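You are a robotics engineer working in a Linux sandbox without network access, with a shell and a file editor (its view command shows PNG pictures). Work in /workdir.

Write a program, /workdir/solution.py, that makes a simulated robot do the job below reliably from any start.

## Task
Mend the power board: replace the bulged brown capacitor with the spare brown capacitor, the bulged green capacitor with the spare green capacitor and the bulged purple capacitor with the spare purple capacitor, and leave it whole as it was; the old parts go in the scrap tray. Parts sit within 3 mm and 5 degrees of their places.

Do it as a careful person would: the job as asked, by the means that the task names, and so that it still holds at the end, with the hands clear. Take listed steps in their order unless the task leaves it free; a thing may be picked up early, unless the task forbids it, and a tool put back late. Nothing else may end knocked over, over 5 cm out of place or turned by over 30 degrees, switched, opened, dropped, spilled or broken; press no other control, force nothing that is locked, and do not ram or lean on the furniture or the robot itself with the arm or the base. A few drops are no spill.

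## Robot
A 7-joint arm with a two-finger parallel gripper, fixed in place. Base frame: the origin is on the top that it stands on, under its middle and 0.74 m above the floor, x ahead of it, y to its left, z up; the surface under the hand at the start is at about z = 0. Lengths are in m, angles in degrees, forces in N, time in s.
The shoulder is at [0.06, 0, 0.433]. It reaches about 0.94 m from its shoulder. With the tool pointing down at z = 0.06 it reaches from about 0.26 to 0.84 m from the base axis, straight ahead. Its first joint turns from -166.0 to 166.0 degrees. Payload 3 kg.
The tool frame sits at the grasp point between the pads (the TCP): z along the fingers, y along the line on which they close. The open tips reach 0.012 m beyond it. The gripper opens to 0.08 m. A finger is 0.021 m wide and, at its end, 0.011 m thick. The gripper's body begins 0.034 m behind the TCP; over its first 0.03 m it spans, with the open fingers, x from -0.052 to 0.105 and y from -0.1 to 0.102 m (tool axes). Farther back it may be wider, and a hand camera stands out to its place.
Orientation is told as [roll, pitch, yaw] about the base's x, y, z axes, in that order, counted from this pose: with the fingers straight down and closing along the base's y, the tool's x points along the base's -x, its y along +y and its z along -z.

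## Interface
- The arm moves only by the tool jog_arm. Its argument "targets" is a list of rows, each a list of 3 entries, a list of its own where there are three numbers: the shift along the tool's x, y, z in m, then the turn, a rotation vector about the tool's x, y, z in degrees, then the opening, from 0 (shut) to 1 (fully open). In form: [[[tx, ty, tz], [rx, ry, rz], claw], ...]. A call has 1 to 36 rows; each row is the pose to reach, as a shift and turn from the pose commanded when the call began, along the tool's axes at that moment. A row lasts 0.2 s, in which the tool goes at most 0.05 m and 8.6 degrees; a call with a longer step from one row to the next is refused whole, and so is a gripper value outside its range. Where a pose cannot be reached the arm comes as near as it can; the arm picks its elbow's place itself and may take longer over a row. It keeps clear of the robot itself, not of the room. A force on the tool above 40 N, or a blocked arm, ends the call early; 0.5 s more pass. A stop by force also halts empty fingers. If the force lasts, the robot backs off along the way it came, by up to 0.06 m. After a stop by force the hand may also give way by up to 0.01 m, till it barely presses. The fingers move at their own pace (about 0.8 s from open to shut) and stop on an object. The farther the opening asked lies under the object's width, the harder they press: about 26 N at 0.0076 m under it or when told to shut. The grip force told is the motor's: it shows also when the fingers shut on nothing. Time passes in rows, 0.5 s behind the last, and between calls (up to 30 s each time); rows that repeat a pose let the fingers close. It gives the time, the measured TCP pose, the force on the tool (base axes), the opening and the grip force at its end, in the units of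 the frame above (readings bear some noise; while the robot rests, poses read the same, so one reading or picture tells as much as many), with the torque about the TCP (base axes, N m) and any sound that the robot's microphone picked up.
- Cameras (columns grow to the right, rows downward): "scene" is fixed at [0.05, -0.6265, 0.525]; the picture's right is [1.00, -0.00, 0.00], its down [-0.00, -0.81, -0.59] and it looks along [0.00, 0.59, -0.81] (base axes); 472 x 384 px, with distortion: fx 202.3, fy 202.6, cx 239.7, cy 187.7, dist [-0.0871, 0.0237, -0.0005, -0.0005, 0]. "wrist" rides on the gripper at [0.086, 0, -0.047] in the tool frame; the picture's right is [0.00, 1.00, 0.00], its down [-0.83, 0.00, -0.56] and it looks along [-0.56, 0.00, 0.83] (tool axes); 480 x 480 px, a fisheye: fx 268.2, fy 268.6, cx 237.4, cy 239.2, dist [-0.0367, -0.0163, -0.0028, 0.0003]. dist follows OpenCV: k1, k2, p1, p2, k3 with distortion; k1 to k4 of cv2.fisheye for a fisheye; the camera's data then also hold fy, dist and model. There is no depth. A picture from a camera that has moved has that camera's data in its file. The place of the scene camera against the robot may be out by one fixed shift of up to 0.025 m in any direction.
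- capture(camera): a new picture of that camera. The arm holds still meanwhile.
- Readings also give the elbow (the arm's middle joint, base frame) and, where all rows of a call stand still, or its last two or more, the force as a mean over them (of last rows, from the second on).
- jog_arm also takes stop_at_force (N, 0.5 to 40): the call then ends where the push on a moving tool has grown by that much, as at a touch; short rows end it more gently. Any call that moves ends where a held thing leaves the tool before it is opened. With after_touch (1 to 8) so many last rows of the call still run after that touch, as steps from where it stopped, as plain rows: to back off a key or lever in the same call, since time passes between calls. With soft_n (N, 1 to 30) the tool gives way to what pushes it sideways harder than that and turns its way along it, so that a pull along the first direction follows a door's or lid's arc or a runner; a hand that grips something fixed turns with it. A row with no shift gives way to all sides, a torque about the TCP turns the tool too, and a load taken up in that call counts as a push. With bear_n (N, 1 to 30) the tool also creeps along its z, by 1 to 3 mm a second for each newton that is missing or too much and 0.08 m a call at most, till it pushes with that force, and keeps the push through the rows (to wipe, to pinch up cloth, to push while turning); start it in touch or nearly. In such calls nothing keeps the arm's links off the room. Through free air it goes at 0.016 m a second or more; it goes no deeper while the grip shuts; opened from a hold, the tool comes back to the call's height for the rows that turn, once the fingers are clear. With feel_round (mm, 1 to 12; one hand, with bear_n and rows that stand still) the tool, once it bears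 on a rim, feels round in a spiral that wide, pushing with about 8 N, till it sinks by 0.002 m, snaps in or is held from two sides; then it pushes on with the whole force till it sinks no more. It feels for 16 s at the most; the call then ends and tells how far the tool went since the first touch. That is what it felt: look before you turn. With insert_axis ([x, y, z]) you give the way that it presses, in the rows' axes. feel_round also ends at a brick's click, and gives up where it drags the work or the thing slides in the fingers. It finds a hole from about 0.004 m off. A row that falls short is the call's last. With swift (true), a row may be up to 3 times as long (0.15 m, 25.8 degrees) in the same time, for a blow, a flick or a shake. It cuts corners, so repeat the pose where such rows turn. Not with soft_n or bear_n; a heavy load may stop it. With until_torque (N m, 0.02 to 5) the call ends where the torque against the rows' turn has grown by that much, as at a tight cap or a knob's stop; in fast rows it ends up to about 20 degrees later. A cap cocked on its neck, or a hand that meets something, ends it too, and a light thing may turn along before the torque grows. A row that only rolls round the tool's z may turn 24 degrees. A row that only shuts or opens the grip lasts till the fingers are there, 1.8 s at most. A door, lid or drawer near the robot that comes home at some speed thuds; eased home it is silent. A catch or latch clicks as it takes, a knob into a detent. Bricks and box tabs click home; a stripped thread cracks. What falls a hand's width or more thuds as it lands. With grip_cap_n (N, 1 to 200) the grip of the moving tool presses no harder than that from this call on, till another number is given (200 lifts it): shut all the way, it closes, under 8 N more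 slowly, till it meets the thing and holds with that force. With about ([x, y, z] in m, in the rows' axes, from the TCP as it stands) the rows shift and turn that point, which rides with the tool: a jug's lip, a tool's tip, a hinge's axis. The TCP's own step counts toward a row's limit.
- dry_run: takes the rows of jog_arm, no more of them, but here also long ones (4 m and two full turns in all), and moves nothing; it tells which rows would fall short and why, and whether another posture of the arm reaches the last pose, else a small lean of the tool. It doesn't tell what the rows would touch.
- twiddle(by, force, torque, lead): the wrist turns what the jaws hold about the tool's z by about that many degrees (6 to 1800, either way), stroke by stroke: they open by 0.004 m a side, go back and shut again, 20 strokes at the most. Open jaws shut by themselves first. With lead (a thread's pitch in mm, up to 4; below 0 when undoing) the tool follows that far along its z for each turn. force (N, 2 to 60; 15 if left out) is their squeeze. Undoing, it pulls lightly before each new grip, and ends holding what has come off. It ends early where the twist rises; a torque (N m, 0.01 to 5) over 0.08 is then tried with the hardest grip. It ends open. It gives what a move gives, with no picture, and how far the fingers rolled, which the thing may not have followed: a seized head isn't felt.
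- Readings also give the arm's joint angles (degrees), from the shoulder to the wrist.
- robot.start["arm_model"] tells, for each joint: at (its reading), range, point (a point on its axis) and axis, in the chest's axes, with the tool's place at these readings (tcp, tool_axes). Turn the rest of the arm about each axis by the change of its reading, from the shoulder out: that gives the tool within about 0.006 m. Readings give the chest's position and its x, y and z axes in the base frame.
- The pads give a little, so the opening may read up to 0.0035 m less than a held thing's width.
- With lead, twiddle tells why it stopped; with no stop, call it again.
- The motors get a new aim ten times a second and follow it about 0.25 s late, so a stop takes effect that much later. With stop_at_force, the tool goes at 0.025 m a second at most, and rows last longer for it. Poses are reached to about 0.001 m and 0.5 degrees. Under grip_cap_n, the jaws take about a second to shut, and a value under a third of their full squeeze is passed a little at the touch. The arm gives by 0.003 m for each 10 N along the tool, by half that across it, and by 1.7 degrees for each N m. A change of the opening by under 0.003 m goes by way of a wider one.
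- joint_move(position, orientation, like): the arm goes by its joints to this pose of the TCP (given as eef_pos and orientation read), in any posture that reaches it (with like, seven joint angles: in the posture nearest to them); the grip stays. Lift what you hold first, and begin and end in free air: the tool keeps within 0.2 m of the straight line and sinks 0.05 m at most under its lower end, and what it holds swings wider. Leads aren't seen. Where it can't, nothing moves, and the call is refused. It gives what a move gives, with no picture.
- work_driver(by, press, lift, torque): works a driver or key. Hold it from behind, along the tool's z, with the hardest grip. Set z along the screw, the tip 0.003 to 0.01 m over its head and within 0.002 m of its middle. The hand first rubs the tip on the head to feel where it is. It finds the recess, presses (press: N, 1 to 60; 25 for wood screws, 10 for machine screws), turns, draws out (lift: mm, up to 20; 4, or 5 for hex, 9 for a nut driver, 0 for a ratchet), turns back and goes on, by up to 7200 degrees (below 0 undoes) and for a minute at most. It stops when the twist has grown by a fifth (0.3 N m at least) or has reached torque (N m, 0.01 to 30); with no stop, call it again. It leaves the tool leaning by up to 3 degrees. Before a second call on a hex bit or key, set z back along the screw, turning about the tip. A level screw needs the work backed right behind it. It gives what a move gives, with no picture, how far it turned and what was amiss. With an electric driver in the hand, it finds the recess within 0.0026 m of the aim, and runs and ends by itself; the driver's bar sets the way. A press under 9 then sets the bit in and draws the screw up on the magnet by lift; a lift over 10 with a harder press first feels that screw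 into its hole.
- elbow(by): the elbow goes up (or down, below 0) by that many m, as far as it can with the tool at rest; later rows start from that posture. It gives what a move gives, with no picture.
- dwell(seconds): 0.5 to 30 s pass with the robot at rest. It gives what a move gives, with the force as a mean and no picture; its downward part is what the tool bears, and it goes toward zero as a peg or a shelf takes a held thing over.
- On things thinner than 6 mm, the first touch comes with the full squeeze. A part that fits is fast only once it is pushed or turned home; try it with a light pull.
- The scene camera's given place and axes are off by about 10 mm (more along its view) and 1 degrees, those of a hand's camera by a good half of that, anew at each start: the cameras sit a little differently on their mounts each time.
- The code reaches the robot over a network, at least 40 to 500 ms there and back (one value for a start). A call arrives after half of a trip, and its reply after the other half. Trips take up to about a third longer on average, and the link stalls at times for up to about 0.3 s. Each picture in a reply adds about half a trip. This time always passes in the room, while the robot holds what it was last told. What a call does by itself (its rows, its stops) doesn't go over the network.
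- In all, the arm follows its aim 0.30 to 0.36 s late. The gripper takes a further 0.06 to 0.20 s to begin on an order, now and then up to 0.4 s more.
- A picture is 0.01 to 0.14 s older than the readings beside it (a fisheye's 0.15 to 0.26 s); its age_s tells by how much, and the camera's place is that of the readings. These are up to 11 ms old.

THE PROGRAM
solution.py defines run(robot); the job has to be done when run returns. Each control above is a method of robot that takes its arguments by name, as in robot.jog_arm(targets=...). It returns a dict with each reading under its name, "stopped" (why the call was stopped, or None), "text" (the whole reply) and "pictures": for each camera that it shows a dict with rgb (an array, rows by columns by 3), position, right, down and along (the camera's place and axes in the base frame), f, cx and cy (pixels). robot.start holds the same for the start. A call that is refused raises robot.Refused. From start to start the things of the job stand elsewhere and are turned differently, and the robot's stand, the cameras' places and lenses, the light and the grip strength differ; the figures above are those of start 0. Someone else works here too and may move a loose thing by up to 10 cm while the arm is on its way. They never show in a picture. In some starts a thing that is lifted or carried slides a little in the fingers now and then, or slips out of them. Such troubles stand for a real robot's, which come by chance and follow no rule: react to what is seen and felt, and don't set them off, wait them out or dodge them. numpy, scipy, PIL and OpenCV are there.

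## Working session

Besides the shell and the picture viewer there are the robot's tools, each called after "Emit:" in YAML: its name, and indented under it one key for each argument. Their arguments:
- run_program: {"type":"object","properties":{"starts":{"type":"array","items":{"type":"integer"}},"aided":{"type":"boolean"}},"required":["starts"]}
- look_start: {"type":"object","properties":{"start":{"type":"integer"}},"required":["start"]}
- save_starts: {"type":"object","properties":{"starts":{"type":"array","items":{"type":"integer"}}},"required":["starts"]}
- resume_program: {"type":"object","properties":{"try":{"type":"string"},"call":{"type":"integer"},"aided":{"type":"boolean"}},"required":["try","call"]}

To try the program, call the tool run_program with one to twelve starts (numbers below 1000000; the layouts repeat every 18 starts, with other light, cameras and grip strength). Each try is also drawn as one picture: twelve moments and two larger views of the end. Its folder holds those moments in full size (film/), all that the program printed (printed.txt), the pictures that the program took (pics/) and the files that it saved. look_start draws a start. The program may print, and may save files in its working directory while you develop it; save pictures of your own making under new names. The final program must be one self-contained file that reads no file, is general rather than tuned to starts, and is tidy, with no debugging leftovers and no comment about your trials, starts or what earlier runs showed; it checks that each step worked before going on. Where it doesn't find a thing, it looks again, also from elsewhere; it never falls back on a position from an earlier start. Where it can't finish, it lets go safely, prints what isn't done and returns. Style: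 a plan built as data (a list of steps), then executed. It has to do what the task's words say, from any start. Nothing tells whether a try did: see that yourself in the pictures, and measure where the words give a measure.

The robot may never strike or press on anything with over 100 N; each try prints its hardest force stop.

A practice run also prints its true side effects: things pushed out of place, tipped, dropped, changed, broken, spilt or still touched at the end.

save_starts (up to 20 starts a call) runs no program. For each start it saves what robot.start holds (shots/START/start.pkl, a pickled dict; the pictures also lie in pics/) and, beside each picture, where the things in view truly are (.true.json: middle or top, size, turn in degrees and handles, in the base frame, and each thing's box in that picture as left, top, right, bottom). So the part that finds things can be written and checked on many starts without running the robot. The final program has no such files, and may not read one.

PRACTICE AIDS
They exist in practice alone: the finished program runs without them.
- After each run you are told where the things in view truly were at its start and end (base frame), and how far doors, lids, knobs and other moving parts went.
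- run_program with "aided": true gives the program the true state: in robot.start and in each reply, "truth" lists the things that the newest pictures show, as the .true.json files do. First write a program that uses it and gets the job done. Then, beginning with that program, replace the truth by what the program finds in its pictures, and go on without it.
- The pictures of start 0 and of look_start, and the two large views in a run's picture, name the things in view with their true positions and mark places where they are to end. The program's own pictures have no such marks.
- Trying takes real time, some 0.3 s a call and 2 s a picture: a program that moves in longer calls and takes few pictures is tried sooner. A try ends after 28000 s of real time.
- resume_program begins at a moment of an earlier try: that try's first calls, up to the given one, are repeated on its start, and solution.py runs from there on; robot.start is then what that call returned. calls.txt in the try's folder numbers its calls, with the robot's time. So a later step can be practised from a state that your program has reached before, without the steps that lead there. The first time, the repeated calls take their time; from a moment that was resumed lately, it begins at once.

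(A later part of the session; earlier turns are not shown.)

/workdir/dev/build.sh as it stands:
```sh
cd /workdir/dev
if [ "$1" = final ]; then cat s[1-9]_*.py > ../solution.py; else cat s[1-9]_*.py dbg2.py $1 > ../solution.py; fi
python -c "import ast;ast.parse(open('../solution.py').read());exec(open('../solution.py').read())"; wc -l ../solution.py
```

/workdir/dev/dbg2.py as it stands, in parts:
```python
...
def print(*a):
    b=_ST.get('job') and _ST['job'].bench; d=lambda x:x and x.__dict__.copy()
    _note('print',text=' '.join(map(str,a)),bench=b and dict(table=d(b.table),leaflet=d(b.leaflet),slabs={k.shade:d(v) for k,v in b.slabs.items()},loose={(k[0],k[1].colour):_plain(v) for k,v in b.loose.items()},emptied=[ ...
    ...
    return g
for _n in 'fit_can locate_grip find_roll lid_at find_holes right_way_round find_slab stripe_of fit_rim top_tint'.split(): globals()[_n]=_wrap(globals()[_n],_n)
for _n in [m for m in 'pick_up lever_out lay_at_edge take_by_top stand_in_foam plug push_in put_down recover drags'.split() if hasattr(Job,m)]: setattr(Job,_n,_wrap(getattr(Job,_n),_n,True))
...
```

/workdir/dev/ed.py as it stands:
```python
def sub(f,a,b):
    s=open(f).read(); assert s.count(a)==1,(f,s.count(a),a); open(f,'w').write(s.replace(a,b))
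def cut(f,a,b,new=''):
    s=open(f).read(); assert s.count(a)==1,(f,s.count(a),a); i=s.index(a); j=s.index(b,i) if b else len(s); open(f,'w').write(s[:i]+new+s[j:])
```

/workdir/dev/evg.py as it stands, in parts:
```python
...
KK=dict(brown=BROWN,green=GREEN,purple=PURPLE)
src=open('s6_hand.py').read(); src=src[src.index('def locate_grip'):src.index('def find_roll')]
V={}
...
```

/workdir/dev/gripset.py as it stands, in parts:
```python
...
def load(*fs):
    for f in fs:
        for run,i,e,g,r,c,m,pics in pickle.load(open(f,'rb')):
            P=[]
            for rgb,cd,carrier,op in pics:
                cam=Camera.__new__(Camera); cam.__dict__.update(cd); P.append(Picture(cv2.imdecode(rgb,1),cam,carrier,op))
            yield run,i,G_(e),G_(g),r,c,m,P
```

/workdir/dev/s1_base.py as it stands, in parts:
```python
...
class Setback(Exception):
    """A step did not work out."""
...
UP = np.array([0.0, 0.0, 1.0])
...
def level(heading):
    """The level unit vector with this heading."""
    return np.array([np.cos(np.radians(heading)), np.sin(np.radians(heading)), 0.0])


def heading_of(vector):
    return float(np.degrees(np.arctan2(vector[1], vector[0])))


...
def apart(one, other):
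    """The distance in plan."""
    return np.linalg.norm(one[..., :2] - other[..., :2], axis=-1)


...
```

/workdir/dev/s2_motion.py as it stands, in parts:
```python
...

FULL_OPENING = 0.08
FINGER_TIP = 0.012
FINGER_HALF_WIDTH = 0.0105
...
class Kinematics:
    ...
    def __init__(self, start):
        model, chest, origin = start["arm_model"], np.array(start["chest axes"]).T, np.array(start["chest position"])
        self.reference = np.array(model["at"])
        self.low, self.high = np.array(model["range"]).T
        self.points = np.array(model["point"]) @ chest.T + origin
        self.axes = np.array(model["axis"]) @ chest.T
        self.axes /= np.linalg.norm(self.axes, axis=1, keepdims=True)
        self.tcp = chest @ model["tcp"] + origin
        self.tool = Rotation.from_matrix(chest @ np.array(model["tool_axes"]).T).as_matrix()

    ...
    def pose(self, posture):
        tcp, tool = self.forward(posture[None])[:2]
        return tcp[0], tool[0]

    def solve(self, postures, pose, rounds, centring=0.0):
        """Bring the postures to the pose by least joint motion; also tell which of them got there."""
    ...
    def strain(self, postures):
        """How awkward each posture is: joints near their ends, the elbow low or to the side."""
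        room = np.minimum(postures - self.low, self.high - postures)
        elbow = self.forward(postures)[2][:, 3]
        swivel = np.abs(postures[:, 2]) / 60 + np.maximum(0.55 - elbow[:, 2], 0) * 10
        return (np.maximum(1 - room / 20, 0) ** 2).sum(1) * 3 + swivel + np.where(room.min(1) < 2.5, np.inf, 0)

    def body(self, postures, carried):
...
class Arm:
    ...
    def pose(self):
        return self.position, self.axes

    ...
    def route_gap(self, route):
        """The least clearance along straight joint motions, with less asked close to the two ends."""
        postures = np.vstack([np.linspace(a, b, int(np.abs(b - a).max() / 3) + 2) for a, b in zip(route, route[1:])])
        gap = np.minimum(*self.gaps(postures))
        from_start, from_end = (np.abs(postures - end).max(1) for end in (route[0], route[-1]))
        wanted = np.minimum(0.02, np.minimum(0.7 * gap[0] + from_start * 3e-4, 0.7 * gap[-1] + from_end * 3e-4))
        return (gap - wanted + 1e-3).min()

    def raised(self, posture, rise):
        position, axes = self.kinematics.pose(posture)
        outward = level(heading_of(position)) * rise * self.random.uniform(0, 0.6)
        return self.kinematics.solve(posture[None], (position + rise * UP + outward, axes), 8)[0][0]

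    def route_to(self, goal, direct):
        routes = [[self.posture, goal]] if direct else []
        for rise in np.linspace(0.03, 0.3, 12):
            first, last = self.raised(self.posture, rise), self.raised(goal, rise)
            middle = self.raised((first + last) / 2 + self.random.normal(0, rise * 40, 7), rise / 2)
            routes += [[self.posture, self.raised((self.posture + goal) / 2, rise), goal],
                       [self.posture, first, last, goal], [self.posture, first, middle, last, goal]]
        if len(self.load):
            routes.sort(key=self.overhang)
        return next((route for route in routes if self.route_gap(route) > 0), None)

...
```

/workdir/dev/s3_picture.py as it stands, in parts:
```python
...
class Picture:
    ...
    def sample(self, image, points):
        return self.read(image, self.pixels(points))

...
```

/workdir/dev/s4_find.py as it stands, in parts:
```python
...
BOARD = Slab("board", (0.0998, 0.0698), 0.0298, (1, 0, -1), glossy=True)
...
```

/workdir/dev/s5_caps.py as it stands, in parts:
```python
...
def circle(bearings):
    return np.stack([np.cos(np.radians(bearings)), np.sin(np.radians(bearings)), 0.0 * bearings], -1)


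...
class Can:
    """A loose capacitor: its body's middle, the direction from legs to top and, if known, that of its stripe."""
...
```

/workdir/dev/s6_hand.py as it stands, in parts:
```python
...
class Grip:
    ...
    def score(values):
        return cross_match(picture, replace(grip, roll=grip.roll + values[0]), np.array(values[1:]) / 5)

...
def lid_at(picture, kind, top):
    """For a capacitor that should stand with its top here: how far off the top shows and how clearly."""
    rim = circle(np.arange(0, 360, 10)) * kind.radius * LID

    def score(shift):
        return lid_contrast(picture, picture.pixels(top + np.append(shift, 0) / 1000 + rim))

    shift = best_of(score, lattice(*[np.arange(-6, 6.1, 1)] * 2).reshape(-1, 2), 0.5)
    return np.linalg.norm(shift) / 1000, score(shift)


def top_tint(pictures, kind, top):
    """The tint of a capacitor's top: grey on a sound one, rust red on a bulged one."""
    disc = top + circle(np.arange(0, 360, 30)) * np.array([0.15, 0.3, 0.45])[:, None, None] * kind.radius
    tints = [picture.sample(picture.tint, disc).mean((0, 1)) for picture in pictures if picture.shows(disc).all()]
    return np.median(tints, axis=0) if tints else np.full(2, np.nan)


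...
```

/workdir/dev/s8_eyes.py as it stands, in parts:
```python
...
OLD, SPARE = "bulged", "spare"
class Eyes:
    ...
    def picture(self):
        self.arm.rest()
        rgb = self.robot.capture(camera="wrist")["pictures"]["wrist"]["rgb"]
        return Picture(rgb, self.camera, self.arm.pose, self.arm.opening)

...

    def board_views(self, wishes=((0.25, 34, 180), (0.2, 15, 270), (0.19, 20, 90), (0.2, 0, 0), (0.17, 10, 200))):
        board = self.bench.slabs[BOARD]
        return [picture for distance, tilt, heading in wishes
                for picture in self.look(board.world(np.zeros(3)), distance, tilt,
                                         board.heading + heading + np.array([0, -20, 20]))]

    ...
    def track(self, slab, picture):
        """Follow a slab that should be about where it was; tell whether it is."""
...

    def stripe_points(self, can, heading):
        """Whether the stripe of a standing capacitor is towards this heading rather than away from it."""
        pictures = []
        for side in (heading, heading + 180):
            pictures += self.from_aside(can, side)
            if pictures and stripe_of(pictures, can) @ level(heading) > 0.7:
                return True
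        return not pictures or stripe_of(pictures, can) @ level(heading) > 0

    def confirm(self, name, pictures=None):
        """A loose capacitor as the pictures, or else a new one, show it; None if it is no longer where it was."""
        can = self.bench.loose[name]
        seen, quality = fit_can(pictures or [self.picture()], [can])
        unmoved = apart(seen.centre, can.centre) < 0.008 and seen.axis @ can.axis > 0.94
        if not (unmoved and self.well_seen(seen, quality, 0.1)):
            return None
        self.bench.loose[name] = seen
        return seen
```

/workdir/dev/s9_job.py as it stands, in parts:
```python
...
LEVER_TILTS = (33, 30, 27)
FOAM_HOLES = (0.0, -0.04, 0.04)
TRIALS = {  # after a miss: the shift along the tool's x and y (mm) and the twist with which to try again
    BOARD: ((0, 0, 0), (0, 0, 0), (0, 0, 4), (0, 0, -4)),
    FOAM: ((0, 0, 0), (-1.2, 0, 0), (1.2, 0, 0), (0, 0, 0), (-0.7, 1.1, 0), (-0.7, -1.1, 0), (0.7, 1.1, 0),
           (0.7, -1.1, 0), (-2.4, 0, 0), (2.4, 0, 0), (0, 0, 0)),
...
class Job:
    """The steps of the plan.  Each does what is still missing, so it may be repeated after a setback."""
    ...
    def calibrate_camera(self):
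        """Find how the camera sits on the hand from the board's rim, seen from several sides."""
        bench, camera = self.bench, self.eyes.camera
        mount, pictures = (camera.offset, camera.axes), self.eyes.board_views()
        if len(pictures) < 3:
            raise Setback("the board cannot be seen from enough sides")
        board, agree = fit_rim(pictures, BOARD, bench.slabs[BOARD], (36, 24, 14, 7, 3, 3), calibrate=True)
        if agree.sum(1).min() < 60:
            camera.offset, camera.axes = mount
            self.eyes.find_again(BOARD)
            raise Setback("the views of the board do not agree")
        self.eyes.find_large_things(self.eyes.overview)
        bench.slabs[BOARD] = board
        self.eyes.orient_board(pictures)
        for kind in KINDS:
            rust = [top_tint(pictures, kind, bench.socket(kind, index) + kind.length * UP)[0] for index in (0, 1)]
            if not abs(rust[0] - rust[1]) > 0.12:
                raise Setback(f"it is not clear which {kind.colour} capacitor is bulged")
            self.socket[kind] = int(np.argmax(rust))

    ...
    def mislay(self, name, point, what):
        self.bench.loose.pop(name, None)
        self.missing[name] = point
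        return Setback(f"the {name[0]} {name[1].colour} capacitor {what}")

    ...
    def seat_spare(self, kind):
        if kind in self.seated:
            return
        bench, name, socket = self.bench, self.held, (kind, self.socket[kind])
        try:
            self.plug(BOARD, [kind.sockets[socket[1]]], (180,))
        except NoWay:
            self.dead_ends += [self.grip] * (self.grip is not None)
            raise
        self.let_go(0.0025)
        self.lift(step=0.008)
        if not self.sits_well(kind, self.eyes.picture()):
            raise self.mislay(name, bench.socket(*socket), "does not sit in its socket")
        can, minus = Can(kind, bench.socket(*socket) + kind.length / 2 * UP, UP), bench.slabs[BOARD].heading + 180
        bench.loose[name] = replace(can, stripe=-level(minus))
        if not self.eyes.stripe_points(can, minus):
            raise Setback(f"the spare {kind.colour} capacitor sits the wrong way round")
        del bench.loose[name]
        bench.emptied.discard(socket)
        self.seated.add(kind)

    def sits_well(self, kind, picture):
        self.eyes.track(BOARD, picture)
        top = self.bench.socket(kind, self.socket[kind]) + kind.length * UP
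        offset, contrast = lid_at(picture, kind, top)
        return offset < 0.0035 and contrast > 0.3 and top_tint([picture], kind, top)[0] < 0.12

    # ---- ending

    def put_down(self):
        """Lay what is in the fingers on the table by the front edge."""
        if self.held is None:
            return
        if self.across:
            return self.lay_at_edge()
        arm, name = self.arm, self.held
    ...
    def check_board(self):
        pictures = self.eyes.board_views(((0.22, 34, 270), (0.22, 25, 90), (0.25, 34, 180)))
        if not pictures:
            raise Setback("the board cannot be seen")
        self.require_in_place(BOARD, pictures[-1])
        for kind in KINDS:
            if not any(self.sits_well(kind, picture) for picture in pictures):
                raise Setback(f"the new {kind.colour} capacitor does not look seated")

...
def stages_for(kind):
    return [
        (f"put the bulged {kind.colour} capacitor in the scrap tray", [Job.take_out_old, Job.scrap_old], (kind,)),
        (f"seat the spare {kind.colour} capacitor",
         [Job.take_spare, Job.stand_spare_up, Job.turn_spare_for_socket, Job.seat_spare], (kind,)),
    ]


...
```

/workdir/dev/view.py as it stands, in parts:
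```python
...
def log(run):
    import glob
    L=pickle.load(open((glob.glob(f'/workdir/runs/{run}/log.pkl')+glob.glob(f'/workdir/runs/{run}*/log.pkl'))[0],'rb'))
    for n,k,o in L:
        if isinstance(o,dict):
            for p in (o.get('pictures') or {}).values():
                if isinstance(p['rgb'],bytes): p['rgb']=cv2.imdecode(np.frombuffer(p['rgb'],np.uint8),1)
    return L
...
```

```bash
cd /workdir/dev; mkdir -p ../v/bak049; cp s[1-9]_*.py dbg2.py ../v/bak049/
cat > e1.py <<'EOF'
from ed import *
sub('s6_hand.py','''    """For a capacitor that should stand with its top here: how far off the top shows and how clearly."""''',
 '''    """For a capacitor that should stand with its top here: where the top shows and how clearly."""''')
sub('s6_hand.py','''    return np.linalg.norm(shift) / 1000, score(shift)
''','''    return top + np.append(shift, 0) / 1000, score(shift)


def stripe_towards(picture, kind, top, heading):
    """How much more clearly the stripe's white end shows on the rim of a top at this heading than opposite it."""
    def whiteness(bearings, shares=(0.85, 0.9)):
        points = top + circle(heading + bearings) * np.array(shares)[:, None, None] * kind.radius
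        return picture.sample(picture.whiteness, points).mean()

    stripe, flanks = np.arange(-20, 21, 5), np.outer([-1, 1], np.arange(45, 66, 5)).ravel()
    here, opposite = (whiteness(stripe + side) - whiteness(flanks + side) for side in (0, 180))
    return (here - opposite) / (whiteness(np.arange(0, 360, 5), (0.3, 0.5)) + 10)
''')
cut('s8_eyes.py','    def stripe_points(','    def confirm(')
sub('s8_eyes.py','''    def board_views(self, wishes=((0.25, 34, 180), (0.2, 15, 270), (0.19, 20, 90), (0.2, 0, 0), (0.17, 10, 200))):
''','''    def board_views(self, wishes):
        """Pictures of the board for those wishes (distance, tilt, heading against the board) that can be met."""
''')
sub('s9_job.py','''FOAM_HOLES = (0.0, -0.04, 0.04)
''','''FOAM_HOLES = (0.0, -0.04, 0.04)
CALIBRATION_VIEWS = ((0.25, 34, 180), (0.2, 15, 270), (0.19, 20, 90), (0.2, 0, 0), (0.17, 10, 200))
CHECK_VIEWS = ((0.22, 34, 270), (0.22, 25, 90), (0.25, 34, 180))
''')
sub('s9_job.py','self.eyes.board_views()','self.eyes.board_views(CALIBRATION_VIEWS)')
sub('s9_job.py','self.eyes.board_views(((0.22, 34, 270), (0.22, 25, 90), (0.25, 34, 180)))','self.eyes.board_views(CHECK_VIEWS)')
cut('s9_job.py','''        if not self.sits_well(kind, self.eyes.picture()):''','''    # ---- ending''','''        if self.new_top(kind, self.eyes.picture()) is None:
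            raise self.mislay(name, bench.socket(*socket), "does not sit in its socket")
        bench.emptied.discard(socket)
        self.seated.add(kind)

    def new_top(self, kind, picture):
        """Where the top of a new capacitor shows; None unless it looks sound and seated."""
        self.eyes.track(BOARD, picture)
        wanted = self.bench.socket(kind, self.socket[kind]) + kind.length * UP
        top, contrast = lid_at(picture, kind, wanted)
        good = apart(top, wanted) < 0.0035 and contrast > 0.3 and top_tint([picture], kind, wanted)[0] < 0.12
        return top if good else None

    def check_polarity(self, kind):
        """See that the stripe is on the socket's minus side; from higher up, if that isn't clear from here."""
        bench, socket = self.bench, (kind, self.socket[kind])

        def polarity(picture):
            top = self.new_top(kind, picture)
            return 0.0 if top is None else stripe_towards(picture, kind, top, bench.slabs[BOARD].heading + 180)

        if polarity(self.eyes.picture()) < 0.15 and sum(map(polarity, self.eyes.board_views(CHECK_VIEWS))) < 0:
            self.seated.discard(kind)
            bench.emptied.add(socket)
            bench.loose[SPARE, kind] = Can(kind, bench.socket(*socket) + kind.length / 2 * UP, UP,
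                                           level(bench.slabs[BOARD].heading))
            raise Setback(f"the spare {kind.colour} capacitor sits the wrong way round")

''')
sub('s9_job.py','''            if not any(self.sits_well(kind, picture) for picture in pictures):''','''            if all(self.new_top(kind, picture) is None for picture in pictures):''')
sub('s9_job.py','''         [Job.take_spare, Job.stand_spare_up, Job.turn_spare_for_socket, Job.seat_spare], (kind,)),''',
'''         [Job.take_spare, Job.stand_spare_up, Job.turn_spare_for_socket, Job.seat_spare, Job.check_polarity], (kind,)),''')
sub('s2_motion.py','''        wanted = np.minimum(0.02, np.minimum(0.7 * gap[0] + from_start * 3e-4, 0.7 * gap[-1] + from_end * 3e-4))
''','''        first, last = gap[[0, -1]] - 0.3 * np.abs(gap[[0, -1]])
        wanted = np.minimum(0.02, np.minimum(first + from_start * 3e-4, last + from_end * 3e-4))
''')
sub('s2_motion.py','''        self.low, self.high = np.array(model["range"]).T
''','''        self.low, self.high = np.array(model["range"]).T
        self.high[3] = min(self.high[3], TIGHTEST_ELBOW)
''')
sub('s2_motion.py','''FULL_OPENING = 0.08
''','''TIGHTEST_ELBOW = 170.0  # folded further, the arm comes too near the robot's body
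FULL_OPENING = 0.08
''')
sub('dbg2.py',"fit_rim top_tint'","fit_rim top_tint stripe_towards'")
EOF
python e1.py; awk 'length>120{print FILENAME": "FNR}' s[1-9]_*.py; cat x4.py x5.py; cat tr.py | head -50; cat chk.py
```

```text
def _corner(job,kind,slab,sgn,skew):
    """dev: put a spare flush against a slab's side"""
    arm,bench,name=job.arm,job.bench,(SPARE,kind)
    job.pick_up(name); b=bench.slabs[slab]; extra={TRAY:0,FOAM:0.005,BOARD:0.012}[slab]
    out=level(b.heading+90); out=out*np.sign(out@level(bench.inward))*sgn; wall=at_height(b.centre,0)+out*(b.half[1]+extra)
    c=wall+out*(kind.radius+0.028)+kind.radius*UP
    ways=[(0.0,down_to((c-ax@job.across.centre,ax))) for ax in (hand_axes(b.heading+skew),hand_axes(b.heading+180+skew))]
    pose=ways[arm.reach(ways)][1][-1]; job.lower(pose); job.let_go(0.003); job.lift(); arm.set_jaws(0.0)
    p=at_height(c+out*(kind.radius+0.018),0.0155); ax=hand_axes(heading_of(out)+180*(level(heading_of(out))@arm.axes[:,0]<0))
    arm.reach([(0.0,down_to((p,hand_axes(heading_of(out)+h)))) for h in (0,180)]); job.lower((p,arm.axes)); job.lower((p-out*0.0345,arm.axes),force=2.0,step=0.001); arm.jog(p); job.lift()
    job.mislay(name,c,'')
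def _setup(job):
    x=job.bench.slabs[BOARD].centre[1]
    a=(TRAY,-1,0) if abs(x-0.029)<0.003 else (TRAY,-1,-15) if abs(x-0.073)<0.01 else (TRAY,-1,25)
    _corner(job,PURPLE,*a)
PLAN[5:]=[('dev',[_setup],()),*stages_for(PURPLE)]
# dev: let the load fall at random moments
_rd=Arm.read; _DR={'n':0,'left':2}
def _read(self,reply,aim=None):
    _rd(self,reply,aim)
    if 'rng' not in _DR: _DR['rng']=np.random.default_rng(int(np.asarray(self.robot.start['pictures']['wrist']['rgb'],int).sum())+SALT)
    job=_ST.get('job')
    if len(self.load) and self.jaws==0 and _DR['left'] and self.position[2]>0.03 and not self.stopped and 'mean force' not in reply:
        if _DR['rng'].random()<1/22:
            _DR['left']-=1; print('DROP',job.held[0],job.held[1].colour,np.round(self.position*1000))
            z=[[0,0,0],[0,0,0]]; self.robot.jog_arm(targets=[z+[0.36]]); self.robot.dwell(seconds=0.5)
            _rd(self,self.robot.jog_arm(targets=[z+[0.0]]),aim)
Arm.read=_read
SALT=0
"""trace RUN [from] [to] : compact listing of a run's log"""
import sys,numpy as np
from view import log
np.set_printoptions(precision=1,suppress=True,linewidth=200)
def f(x):
    if isinstance(x,dict):
        if 'top' in x and 'roll' in x: return f"grip({x['top']*1000} l{x['lean']:.1f} r{x['roll']:.1f})"
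        if 'axis' in x: return f"can({x['kind']} {x['centre']*1000} {'U' if abs(x['axis'][2])>.85 else round(np.degrees(np.arctan2(x['axis'][1],x['axis'][0])))})"
        if 'half' in x: return f"block({x['centre']*1000} {x['heading']:.1f})"
    if isinstance(x,np.ndarray): return str(x*1000 if x.shape==(3,) else x.shape)
    if isinstance(x,(list,tuple)): return '('+' '.join(map(f,x))+')'
    if isinstance(x,(float,np.floating)): return f'{x:.3g}'
    return str(x)
def trace(run,a=0,b=10**9,moves=True):
    L=log(run)
    for i,(n,k,o) in enumerate(L):
        if not a<=i<=b: continue
        if n=='note':
            if k['tag']=='print': print(i,'>>>',k['text'])
            elif k['tag']=='enter': print(i,'==',k['name'],f(k['args'])[:80])
            elif k['name'] not in('right_way_round',): print(i,'   ',k['name'],f(k['value']))
        elif isinstance(o,str): print(i,n,o[:150])
        elif n=='capture': 
            if moves: print(i,'  capture')
        elif n=='dry_run':
            if o.get('would fall short'): print(i,'  dry:',o['text'][:150])
        elif n!='start' and n!='dwell' and (moves or o['stopped'] and 'as was asked' not in o['stopped'] or o.get('heard')):
            print(i,f"  c{k['call']} t{o['t']:.0f}",n[:5],{a:b for a,b in k.items() if a in('stop_at_force','bear_n','feel_round')} or '',np.array(o['eef_pos'])*1000,np.round(o['orientation']).astype(int),'F',np.array(o['contact_force']),f"op{o['opening']*1000:.1f}",o.get('heard') or '',(o['stopped'] or '')[:70])
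if __name__=='__main__':
    A=[x for x in sys.argv[1:] if x!='-q']; trace(A[0],*map(int,A[1:]),moves='-q' not in sys.argv) if len(A)>1 else trace(A[0],moves='-q' not in sys.argv)
"""chk.py RUNPREFIX... : verdict and disturbances from aided logs"""
import sys,glob,pickle,numpy as np
exec(open('s1_base.py').read())
np.set_printoptions(precision=0,suppress=True)
for f in sorted((f for a in sys.argv[1:] for f in glob.glob(f'../runs/{a}*/log.pkl')),key=lambda f:(f.split('/')[2][:3],int(f.split('/')[2].split('start')[1].split('_')[0]))):
    L=pickle.load(open(f,'rb')); first={}; last={}; ev=[]; prev=None; far={}
    for i,(n,k,o) in enumerate(L):
        if not isinstance(o,dict) or not o.get('truth'): continue
        T={t['name']:t for t in o['truth'] if 'centre' in t}
        for nm,t in T.items():
            c=np.array(t['centre'])
            if 'capacitor' not in nm and nm in first: far[nm]=max(far.get(nm,0),np.linalg.norm(c-first[nm]['centre']))
            if 'capacitor' in nm and nm in last and 'eef_pos' in o and np.linalg.norm(c-last[nm]['centre'])>0.012 and np.linalg.norm(c-o['eef_pos'])>0.06 and np.linalg.norm(np.array(last[nm]['centre'])-last[nm]['eef'])>0.06: ev.append(f"{i}:{nm[:9]} moved {np.linalg.norm(c-last[nm]['centre'])*1000:.0f}")
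            first.setdefault(nm,t)
            if 'eef_pos' in o: last[nm]=dict(t,eef=np.array(o['eef_pos']))
        if 'eef_pos' in o:
            R=axes_from_angles(o['orientation']); h=[(nm,(np.array(t['centre'])-o['eef_pos'])@R) for nm,t in T.items() if 'capacitor' in nm and np.linalg.norm(np.array(t['centre'])-o['eef_pos'])<0.035]
            h=min(h,key=lambda x:np.linalg.norm(x[1])) if h and 0.009<o['opening']<0.0185 and o['grip_force']>10 else None
            if h and prev and prev[0]==h[0] and np.linalg.norm(h[1]-prev[1])>0.0022: ev.append(f"{i}:{h[0][:9]} slid {(h[1]-prev[1])*1000}")
            if prev and not h and o['opening']<0.005: ev.append(f'{i}:LOST')
            prev=h
    bad=[]; tray=last.get('scrap tray')
    for c,z in (('brown',.043),('green',.040),('purple',.038)):
        s,o0,o1=last[f'spare {c} capacitor'],first[f'bulged {c} capacitor'],last[f'bulged {c} capacitor']; b0,b1=first['dead power board'],last['dead power board']
        loc=lambda t,b:(np.array(t['centre'])-b['centre'])@turn('z',b['yaw'])
        if np.linalg.norm((loc(s,b1)-loc(o0,b0))[:2])>0.003 or abs(s['centre'][2]-z)>0.0015 or abs(wrap(s['yaw']-b1['yaw']))>3: bad.append('spare '+c)
        if (np.abs(loc(o1,tray))>[0.075,0.055,0.01]).any(): bad.append('old '+c)
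    print(f.split('/')[2],'OK' if not bad else bad,{k:round(v*1000) for k,v in far.items() if v>0.004} or '',*ev)
```

```bash
cd /workdir/dev; cat > t2.py <<'EOF'
import glob,pickle,numpy as np,os
np.set_printoptions(precision=1,suppress=True,linewidth=170)
for f in sorted(glob.glob('../runs/04[0-9]_start*/log.pkl')):
    L=pickle.load(open(f,'rb'))
    for i,(n,k,o) in enumerate(L):
        if isinstance(o,dict) and o.get('stopped') and 'block' in str(o['stopped']):
            print(f.split('/')[2],i,n,np.array(o['joint angles']),np.array(o['eef_pos'])*1000,o['stopped'][:90])
EOF
timeout 550 python t2.py
```

```text
049_start2013 291 joint_move [  -4.6   -0.7  -20.8  170.4 -132.8   11.5 -203.2] [289.3 -70.9 164.5] the arm was blocked (arm near the robot's body); the commanded pose is now the measured on
```

```bash
cd /workdir/dev; cat > t2.py <<'EOF'
import glob,pickle,numpy as np,os
np.set_printoptions(precision=1,suppress=True,linewidth=170)
A=[]
for f in sorted(glob.glob('../runs/04[6-9]_start*/log.pkl')):
    L=pickle.load(open(f,'rb')); step=None
    for i,(n,k,o) in enumerate(L):
        if n=='note' and k['tag']=='enter': step=k['name']
        if isinstance(o,dict) and 'joint angles' in o and n!='dwell' and n!='capture' and o['joint angles'][3]>166: A.append((o['joint angles'][3],f.split('/')[2],i,n,step,np.array(o['joint angles']),np.array(o['eef_pos'])*1000))
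for a in sorted(A,key=lambda a:-a[0])[:25]: print(*a)
print(len(A))
EOF
timeout 550 python t2.py
```

```text
172.1 046_start1017 38 joint_move calibrate_camera [ 127.7   24.8  -42.9  172.1  108.8  -13.7 -176.5] [269.1 103.3 192.4]
171.0 047_start1021 283 joint_move push_in [ 33.    9.3 -16.4 171.  -67.6   1.7 -16.6] [276.  129.7 135.5]
170.8 046_start1017 36 joint_move calibrate_camera [ 122.2   21.4  -40.5  170.8  110.8  -16.6 -181.4] [268.9 106.2 195.1]
170.8 047_start1021 285 joint_move push_in [ 36.7   8.1 -17.9 170.8 -78.5   3.9 -46.1] [265.4 133.1 138.6]
170.7 046_start1014 24 joint_move calibrate_camera [ 42.7  -6.4  -1.1 170.7 -73.6  35.6 -27.3] [297.6 148.6 193.7]
170.7 046_start1019 30 joint_move calibrate_camera [ 138.1   30.1  -48.8  170.7  110.8   -8.9 -175.8] [271.1 126.1 192.4]
170.5 046_start1019 40 joint_move calibrate_camera [ 31.7  -4.7   7.3 170.5 100.8   2.4  72.2] [318.6 105.8 195.6]
170.4 049_start2013 287 joint_move push_in [  -4.6   -0.7  -20.8  170.4 -132.8   11.6 -203.3] [289.2 -70.9 164.4]
170.4 049_start2013 291 joint_move push_in [  -4.6   -0.7  -20.8  170.4 -132.8   11.5 -203.2] [289.3 -70.9 164.5]
170.4 049_start2013 293 joint_move push_in [  -4.6   -0.7  -20.8  170.4 -132.8   11.5 -203.2] [289.3 -70.9 164.5]
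170.4 049_start2013 323 jog_arm pick_up [  -4.7   -0.7  -20.9  170.4 -133.1   11.5 -203.1] [288.8 -71.8 164.5]
170.4 049_start2013 328 jog_arm pick_up [  -4.7   -0.7  -20.9  170.4 -133.1   11.5 -203.1] [288.8 -71.8 164.5]
170.4 049_start2013 333 jog_arm pick_up [  -4.6   -0.7  -20.8  170.4 -132.8   11.5 -203.2] [289.3 -70.9 164.3]
170.4 049_start2013 338 jog_arm pick_up [  -4.6   -0.7  -20.8  170.4 -132.8   11.5 -203.2] [289.3 -70.9 164.3]
170.4 049_start2013 342 jog_arm pick_up [  -4.5   -0.6  -20.8  170.4 -132.9   11.5 -203.2] [289.3 -70.9 164.3]
170.4 049_start2013 346 jog_arm pick_up [  -4.5   -0.6  -20.8  170.4 -132.9   11.5 -203.2] [289.3 -70.9 164.3]
170.4 049_start2013 419 jog_arm put_down [  -4.5   -0.6  -20.8  170.4 -132.9   11.5 -203.2] [289.3 -70.9 164.3]
170.4 049_start2016 34 joint_move calibrate_camera [-112.4   -9.1   43.2  170.4 -124.4   18.3  -17.3] [ 148.9 -270.3  192.2]
170.0 047_start1026 34 joint_move calibrate_camera [-104.6   -7.3   32.4  170.  -126.9   19.8  -18.7] [ 141.7 -277.7  192.3]
169.9 049_start63457 43 joint_move calibrate_camera [  5.3   5.2   1.6 169.9 -41.9  23.7  -8.9] [301.1  28.  140.2]
169.7 046_start1008 42 joint_move calibrate_camera [-112.4   -8.4   43.   169.7 -124.3   18.6  -18.2] [ 151.6 -275.5  193.1]
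169.5 046_start1011 286 joint_move push_in [ -60.9   11.     3.5  169.5  145.4   20.2 -182.8] [ 170.2 -177.5  118.3]
169.5 046_start1011 292 jog_arm take_out_old [ -60.9   11.     3.5  169.5  145.3   20.2 -182.7] [ 170.1 -177.5  118.3]
169.4 046_start1019 34 joint_move calibrate_camera [ 121.1   14.1  -42.6  169.4  108.6  -24.6 -185.9] [282.8 130.9 222.6]
169.1 047_start1033 642 joint_move take_out_old [-106.    39.5   61.1  169.1 -140.3   24.8   75.1] [313.3 -10.2 138.7]
74
```

```bash
cd /workdir/dev; python - <<'EOF'
from view import log
import numpy as np
np.set_printoptions(precision=1,suppress=True,linewidth=170)
L=log('049_start2013/')
for i in range(276,296):
    n,k,o=L[i]
    if n=='joint_move': print(i,np.array(k['like']),np.array(k['position'])*1000,np.array(k['orientation']), '->',o if isinstance(o,str) else (np.array(o['joint angles']),np.array(o['orientation']),o['stopped'],o['t'],o['contact_force']))
EOF
```

```text
283 [  13.3   17.8  -46.   155.9 -133.2  -16.8   45.4] [293.1 -88.1 158.2] [ 0.1  0.5 57.7] -> (array([  13.5,   17.8,  -46.1,  155.7, -133.8,  -17. ,   46.3]), array([ 0.2,  0.6, 57.6]), None, 224.7, [0.5, -0.5, 0.3])
284 [   4.4   13.2  -35.2  159.5 -133.2   -9.7  -16.5] [290.3 -72.8 153.5] [ -1.    2.8 120.4] -> (array([   2.9,   13.2,  -32.7,  158.6, -137.2,   -9.8,  -11.6]), array([ -1.1,   2.8, 120.4]), None, 227.1, [-0.3, 0.3, 1.3])
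285 [  -4.5    8.6  -24.3  163.1 -133.2   -2.6  -78.5] [290.  -64.1 154.2] [   5.2    5.3 -176.3] -> (array([  -3.8,    8.8,  -24.9,  162.8, -134.3,   -3.1,  -77.4]), array([   5. ,    5.2, -176.2]), None, 229.6, [0.0, -0.4, 0.6])
286 [ -13.5    4.   -13.5  166.7 -133.3    4.4 -140.4] [290.3 -63.4 158.4] [  12.2   -4.9 -113.9] -> (array([  -8.8,    4. ,  -17.8,  166.6, -134. ,    4.3, -139.2]), array([  12.3,   -4.9, -114. ]), None, 232.1, [1.0, 0.2, -0.3])
287 [ -22.4   -0.6   -2.6  170.4 -133.3   11.5 -202.4] [289.3 -71.  164.6] [ -0.  -20.  -50.1] -> (array([  -4.6,   -0.7,  -20.8,  170.4, -132.8,   11.6, -203.3]), array([ -0.1, -19.8, -50. ]), None, 234.6, [-0.1, -0.8, 0.8])
288 [ -14.2   -2.7  -13.2  172.6 -129.2   13.3 -209. ] [279.9 -78.1 166.7] [ -2.1 -20.7 -49.9] -> REFUSED it found no way there; nothing moved
289 [  -9.4   -1.7  -17.   171.5 -131.    12.5 -206.2] [284.9 -74.5 165.8] [ -1.  -20.3 -50. ] -> REFUSED it found no way there; nothing moved
290 [  -7.    -1.2  -18.9  171.  -131.9   12.  -204.7] [287.2 -73.  165.2] [ -0.5 -20.1 -50.1] -> REFUSED it found no way there; nothing moved
291 [ -14.1   -2.   -13.2  171.6 -128.3   13.1 -209. ] [286.5 -79.9 166.7] [ -1.9 -20.8 -50.6] -> (array([  -4.6,   -0.7,  -20.8,  170.4, -132.8,   11.5, -203.2]), array([  0. , -19.8, -50.1]), "the arm was blocked (arm near the robot's body); the commanded pose is now the measured one", 236.1, [-0.5, 0.8, -0.2])
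293 [  -4.6   -0.7  -20.8  170.4 -132.8   11.6 -203.3] [289.4 -71.5 164.7] [ -0.1 -19.9 -50.1] -> (array([  -4.6,   -0.7,  -20.8,  170.4, -132.8,   11.5, -203.2]), array([  0. , -19.8, -50.1]), None, 238.3, [-1.5, 0.5, -0.6])
```

```bash
cd /workdir/dev; cat > e1.py <<'EOF'
from ed import *
sub('s2_motion.py','''FULL_OPENING = 0.08
''','''JOINT_MARGIN = 2.5
FULL_OPENING = 0.08
''')
sub('s2_motion.py','''        return (np.maximum(1 - room / 20, 0) ** 2).sum(1) * 3 + swivel + np.where(room.min(1) < 2.5, np.inf, 0)
''','''        return np.where(room.min(1) < JOINT_MARGIN, np.inf, (np.maximum(1 - room / 20, 0) ** 2).sum(1) * 3 + swivel)
''')
cut('s2_motion.py','    def raised(','    def route_to(','''    def raised(self, posture, rise):
        kinematics = self.kinematics
        position, axes = kinematics.pose(posture)
        outward = level(heading_of(position)) * rise * self.random.uniform(0, 0.6)
        posture = kinematics.solve(posture[None], (position + rise * UP + outward, axes), 8)[0][0]
        return np.clip(posture, kinematics.low + JOINT_MARGIN, kinematics.high - JOINT_MARGIN)

''')
EOF
python e1.py; awk 'length>120{print FILENAME": "FNR}' s[1-9]_*.py
cat > x6.py <<'EOF'
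# dev: misjudge the stripe once for each kind
_so=stripe_of; _WR=set()
def stripe_of(pictures,can):
    r=_so(pictures,can)
    if can.kind not in _WR: _WR.add(can.kind); print('REVERSE',can.kind.colour); return -r
    return r
EOF
sh build.sh x6.py
```

```text
2058 ../solution.py
```

Emit:
run_program:
  starts: [2013,2014,2001,2003]
  aided: true

```text
start 2013: the program ran to its end; ended at 767 s after 638 calls; force stops 0; side effects: none; picture: runs/050_start2013/film.png
truly, at the start (base frame, m): dead power board middle [0.314, -0.056, 0.031], turned -25.0 degrees; spare brown capacitor middle [0.734, -0.166, 0.009], turned -108.0 degrees; spare green capacitor middle [0.709, -0.091, 0.008], turned 107.0 degrees; spare purple capacitor middle [0.691, -0.048, 0.006], turned 95.0 degrees; bulged brown capacitor middle [0.271, -0.076, 0.045], turned -25.0 degrees; bulged green capacitor middle [0.356, -0.074, 0.041], turned -25.0 degrees; bulged purple capacitor middle [0.371, -0.123, 0.039], turned -25.0 degrees; scrap top [0.604, 0.064, 0.004], turned 21.0 degrees; repair leaflet middle [0.483, 0.292, 0.133], turned -5.0 degrees; dusting brush middle [0.73, 0.283, 0.065], turned 180.0 degrees; dust blower middle [0.735, 0.213, 0.059], turned 180.0 degrees; scrap tray middle [0.604, 0.064, 0.014], turned 21.0 degrees; screen spray middle [0.8, 0.283, 0.062], turned 0.0 degrees; orange plug middle [0.216, 0.228, 0.009], turned 0.0 degrees; swab tube middle [0.805, 0.213, 0.047], turned 0.0 degrees; orange lead middle [0.216, 0.341, 0.006]
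truly, at the end (base frame, m): dead power board middle [0.314, -0.056, 0.031], turned -25.0 degrees; spare brown capacitor middle [0.271, -0.076, 0.043], turned -25.0 degrees; spare green capacitor middle [0.356, -0.074, 0.04], turned -25.0 degrees; spare purple capacitor middle [0.371, -0.123, 0.038], turned -25.0 degrees; spares tray middle [0.611, -0.095, 0.007], turned 14.0 degrees; scrap tray middle [0.604, 0.064, 0.014], turned 21.0 degrees; orange plug middle [0.216, 0.228, 0.009], turned 0.0 degrees; repair leaflet middle [0.483, 0.292, 0.133], turned -5.0 degrees; red plug middle [0.181, 0.228, 0.009], turned 0.0 degrees; purple plug middle [0.146, 0.228, 0.009], turned 0.0 degrees; pink plug middle [0.111, 0.228, 0.009], turned 0.0 degrees
12 of 12 cpu 59 MB 285 ['REVERSE brown', 'the spare brown capacitor sits the wrong way round', 'REVERSE green', 'the spare green capacitor sits the wrong way round', 'REVERSE purple', 'the spare purple capacitor sits the wrong way round']

start 2014: the program ran to its end; ended at 807 s after 658 calls; force stops 0; side effects: none; picture: runs/050_start2014/film.png
truly, at the start (base frame, m): dead power board middle [0.32, 0.073, 0.031], turned 26.0 degrees; spare brown capacitor middle [0.586, -0.065, 0.009], turned 69.0 degrees; spare green capacitor middle [0.644, -0.08, 0.008], turned 179.0 degrees; spare purple capacitor middle [0.665, 0.044, 0.006], turned 85.0 degrees; bulged brown capacitor middle [0.309, 0.027, 0.045], turned 26.0 degrees; bulged green capacitor middle [0.36, 0.095, 0.041], turned 26.0 degrees; bulged purple capacitor middle [0.407, 0.076, 0.039], turned 26.0 degrees; scrap top [0.583, 0.174, 0.004], turned 13.0 degrees; spares tray middle [0.558, 0.023, 0.007], turned -1.0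 degrees; scrap tray middle [0.583, 0.174, 0.014], turned 13.0 degrees
truly, at the end (base frame, m): dead power board middle [0.32, 0.073, 0.031], turned 26.0 degrees; spare brown capacitor middle [0.309, 0.027, 0.043], turned 26.0 degrees; spare green capacitor middle [0.36, 0.095, 0.04], turned 26.0 degrees; spare purple capacitor middle [0.407, 0.076, 0.038], turned 26.0 degrees; bulged brown capacitor middle [0.574, 0.19, 0.013], turned 30.0 degrees; bulged green capacitor middle [0.634, 0.159, 0.012], turned -146.0 degrees; bulged purple capacitor middle [0.552, 0.139, 0.01], turned 159.0 degrees; scrap top [0.583, 0.174, 0.004], turned 13.0 degrees; spares tray middle [0.558, 0.023, 0.007], turned -1.0 degrees; scrap tray middle [0.583, 0.174, 0.014], turned 13.0 degrees; repair leaflet middle [0.475, 0.384, 0.133], turned 6.0 degrees; orange plug middle [0.216, 0.328, 0.009], turned 0.0 degrees; red plug middle [0.181, 0.328, 0.009], turned 0.0 degrees; purple plug middle [0.146, 0.328, 0.009], turned 0.0 degrees; pink plug middle [0.111, 0.328, 0.009], turned 0.0 degrees; white plug middle [0.076, 0.328, 0.009], turned 0.0 degrees
12 of 12 cpu 66 MB 289 ['REVERSE brown', 'the spare brown capacitor sits the wrong way round', 'REVERSE green', 'the spare green capacitor sits the wrong way round', 'REVERSE purple', 'the spare purple capacitor sits the wrong way round']

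start 2001: the program ran to its end; ended at 825 s after 741 calls; force stops 0; side effects: none; picture: runs/050_start2001/film.png
truly, at the start (base frame, m): dead power board middle [0.233, -0.183, 0.031], turned -46.0 degrees; spare brown capacitor middle [0.2, -0.361, 0.009], turned -30.0 degrees; spare green capacitor middle [0.034, -0.301, 0.008], turned 129.0 degrees; spare purple capacitor middle [0.276, -0.518, 0.006], turned 17.0 degrees; bulged brown capacitor middle [0.186, -0.186, 0.045], turned -46.0 degrees; bulged green capacitor middle [0.267, -0.215, 0.041], turned -46.0 degrees; bulged purple capacitor middle [0.263, -0.265, 0.039], turned -46.0 degrees; scrap top [0.417, -0.323, 0.004], turned -49.0 degrees; repair leaflet middle [0.505, -0.105, 0.133], turned -49.0 degrees; orange lead middle [0.359, 0.124, 0.006]; orange plug middle [0.279, 0.044, 0.009], turned -45.0 degrees; red lead middle [0.334, 0.148, 0.006]; red plug middle [0.254, 0.069, 0.009], turned -45.0 degrees; dusting brush middle [0.681, -0.281, 0.065], turned 135.0 degrees; purple lead middle [0.309, 0.173, 0.006]; purple plug middle [0.229, 0.093, 0.009], turned -45.0 degrees
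truly, at the end (base frame, m): dead power board middle [0.233, -0.183, 0.031], turned -46.0 degrees; spare brown capacitor middle [0.186, -0.186, 0.043], turned -46.0 degrees; spare green capacitor middle [0.266, -0.215, 0.04], turned -46.0 degrees; spare purple capacitor middle [0.262, -0.265, 0.038], turned -46.0 degrees; bulged brown capacitor middle [0.431, -0.321, 0.013], turned 162.0 degrees; bulged green capacitor middle [0.416, -0.281, 0.012], turned 120.0 degrees; bulged purple capacitor middle [0.398, -0.334, 0.01], turned -166.0 degrees; scrap top [0.418, -0.323, 0.004], turned -49.0 degrees; scrap tray middle [0.418, -0.323, 0.014], turned -49.0 degrees; repair leaflet middle [0.505, -0.105, 0.133], turned -49.0 degrees; orange plug middle [0.279, 0.044, 0.009], turned -45.0 degrees; spares tray middle [0.34, -0.459, 0.007], turned -47.0 degrees; red plug middle [0.254, 0.069, 0.009], turned -45.0 degrees; purple plug middle [0.229, 0.093, 0.009], turned -45.0 degrees; pink plug middle [0.204, 0.118, 0.009], turned -45.0 degrees; orange lead middle [0.359, 0.124, 0.006]
12 of 12 cpu 76 MB 296 ['REVERSE brown', 'the spare brown capacitor sits the wrong way round', 'REVERSE green', 'the spare green capacitor sits the wrong way round', 'REVERSE purple', 'the spare purple capacitor sits the wrong way round']

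start 2003: the program ran to its end; ended at 1009 s after 676 calls; force stops 0; side effects: none; picture: runs/050_start2003/film.png
truly, at the start (base frame, m): dead power board middle [0.297, 0.108, 0.031], turned -24.0 degrees; spare brown capacitor middle [0.459, -0.021, 0.009], turned -19.0 degrees; spare purple capacitor middle [0.422, -0.048, 0.006], turned -91.0 degrees; bulged brown capacitor middle [0.255, 0.087, 0.045], turned -24.0 degrees; bulged green capacitor middle [0.34, 0.091, 0.041], turned -24.0 degrees; bulged purple capacitor middle [0.356, 0.043, 0.039], turned -24.0 degrees; scrap top [0.589, 0.175, 0.004], turned -9.0 degrees; repair leaflet middle [0.475, 0.38, 0.133], turned 5.0 degrees; orange plug middle [0.216, 0.328, 0.009], turned 0.0 degrees; red plug middle [0.181, 0.328, 0.009], turned 0.0 degrees; orange lead middle [0.216, 0.441, 0.006]; red lead middle [0.181, 0.441, 0.006]; purple plug middle [0.146, 0.328, 0.009], turned 0.0 degrees; purple lead middle [0.146, 0.441, 0.006]; pink plug middle [0.111, 0.328, 0.009], turned 0.0 degrees; orange plug middle [0.216, 0.554, 0.009], turned 0.0 degrees
truly, at the end (base frame, m): dead power board middle [0.297, 0.108, 0.031], turned -23.0 degrees; spare brown capacitor middle [0.255, 0.087, 0.043], turned -23.0 degrees; spare green capacitor middle [0.34, 0.091, 0.04], turned -23.0 degrees; spare purple capacitor middle [0.356, 0.043, 0.038], turned -24.0 degrees; bulged brown capacitor middle [0.615, 0.156, 0.013], turned -149.0 degrees; bulged purple capacitor middle [0.543, 0.172, 0.01], turned 67.0 degrees; scrap top [0.589, 0.175, 0.004], turned -9.0 degrees; spares tray middle [0.562, 0.012, 0.007], turned 5.0 degrees; orange plug middle [0.216, 0.328, 0.009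], turned 0.0 degrees; scrap tray middle [0.589, 0.175, 0.014], turned -9.0 degrees; repair leaflet middle [0.475, 0.38, 0.133], turned 5.0 degrees; red plug middle [0.181, 0.328, 0.009], turned 0.0 degrees; purple plug middle [0.146, 0.328, 0.009], turned 0.0 degrees; pink plug middle [0.111, 0.328, 0.009], turned 0.0 degrees; white plug middle [0.076, 0.328, 0.009], turned 0.0 degrees; orange lead middle [0.216, 0.441, 0.006]
12 of 12 cpu 67 MB 291 ['REVERSE brown', 'the spare brown capacitor sits the wrong way round', 'REVERSE green', 'the spare green capacitor sits the wrong way round', 'REVERSE purple', 'the spare purple capacitor sits the wrong way round']
```

```bash
cd /workdir/dev; cat > pol.py <<'EOF'
import sys,glob,pickle,numpy as np
for f in sorted(f for a in sys.argv[1:] for f in glob.glob(f'../runs/{a}_start*/log.pkl')):
    L=pickle.load(open(f,'rb')); s=''
    for n,k,o in L:
        if n!='note': continue
        if k['tag']=='enter' and k['name']=='check_polarity': s+=f" | {k['args'][0][0]}"
        if k['tag']=='result' and k['name']=='stripe_towards': s+=f" {k['value']:.2f}"
    print(f.split('/')[2],s)
EOF
python pol.py 050; python chk.py 050; sh build.sh
```

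```text
050_start2001  | b -0.32 -0.61 -0.56 -0.62 | b 0.40 | g -0.25 -0.30 -0.30 -0.32 | g 0.80 | p -0.33 -0.17 -0.17 -0.24 | p 0.17
050_start2003  | b -0.39 -0.69 -0.68 -0.55 | b 0.46 | g -0.52 -0.38 -0.39 -0.42 | g 0.07 0.36 0.54 0.34 | p -0.37 -0.21 -0.29 -0.20 | p 0.32
050_start2013  | b -0.30 -0.79 -0.62 -0.55 | b 0.26 | g -0.39 -0.40 -0.38 -0.42 | g 0.03 0.44 0.46 0.47 | p -0.53 -0.23 -0.27 -0.25 | p 0.54
050_start2014  | b -0.78 -0.56 -0.64 -0.54 | b 0.31 | g -0.29 -0.28 -0.30 -0.26 | g 0.52 | p -0.41 -0.19 -0.21 -0.14 | p 0.26
050_start2001 OK  168:bulged br slid [-0.  1.  2.]
050_start2003 OK {'orange plug': 226}
050_start2013 OK 
050_start2014 OK 
2052 ../solution.py
```

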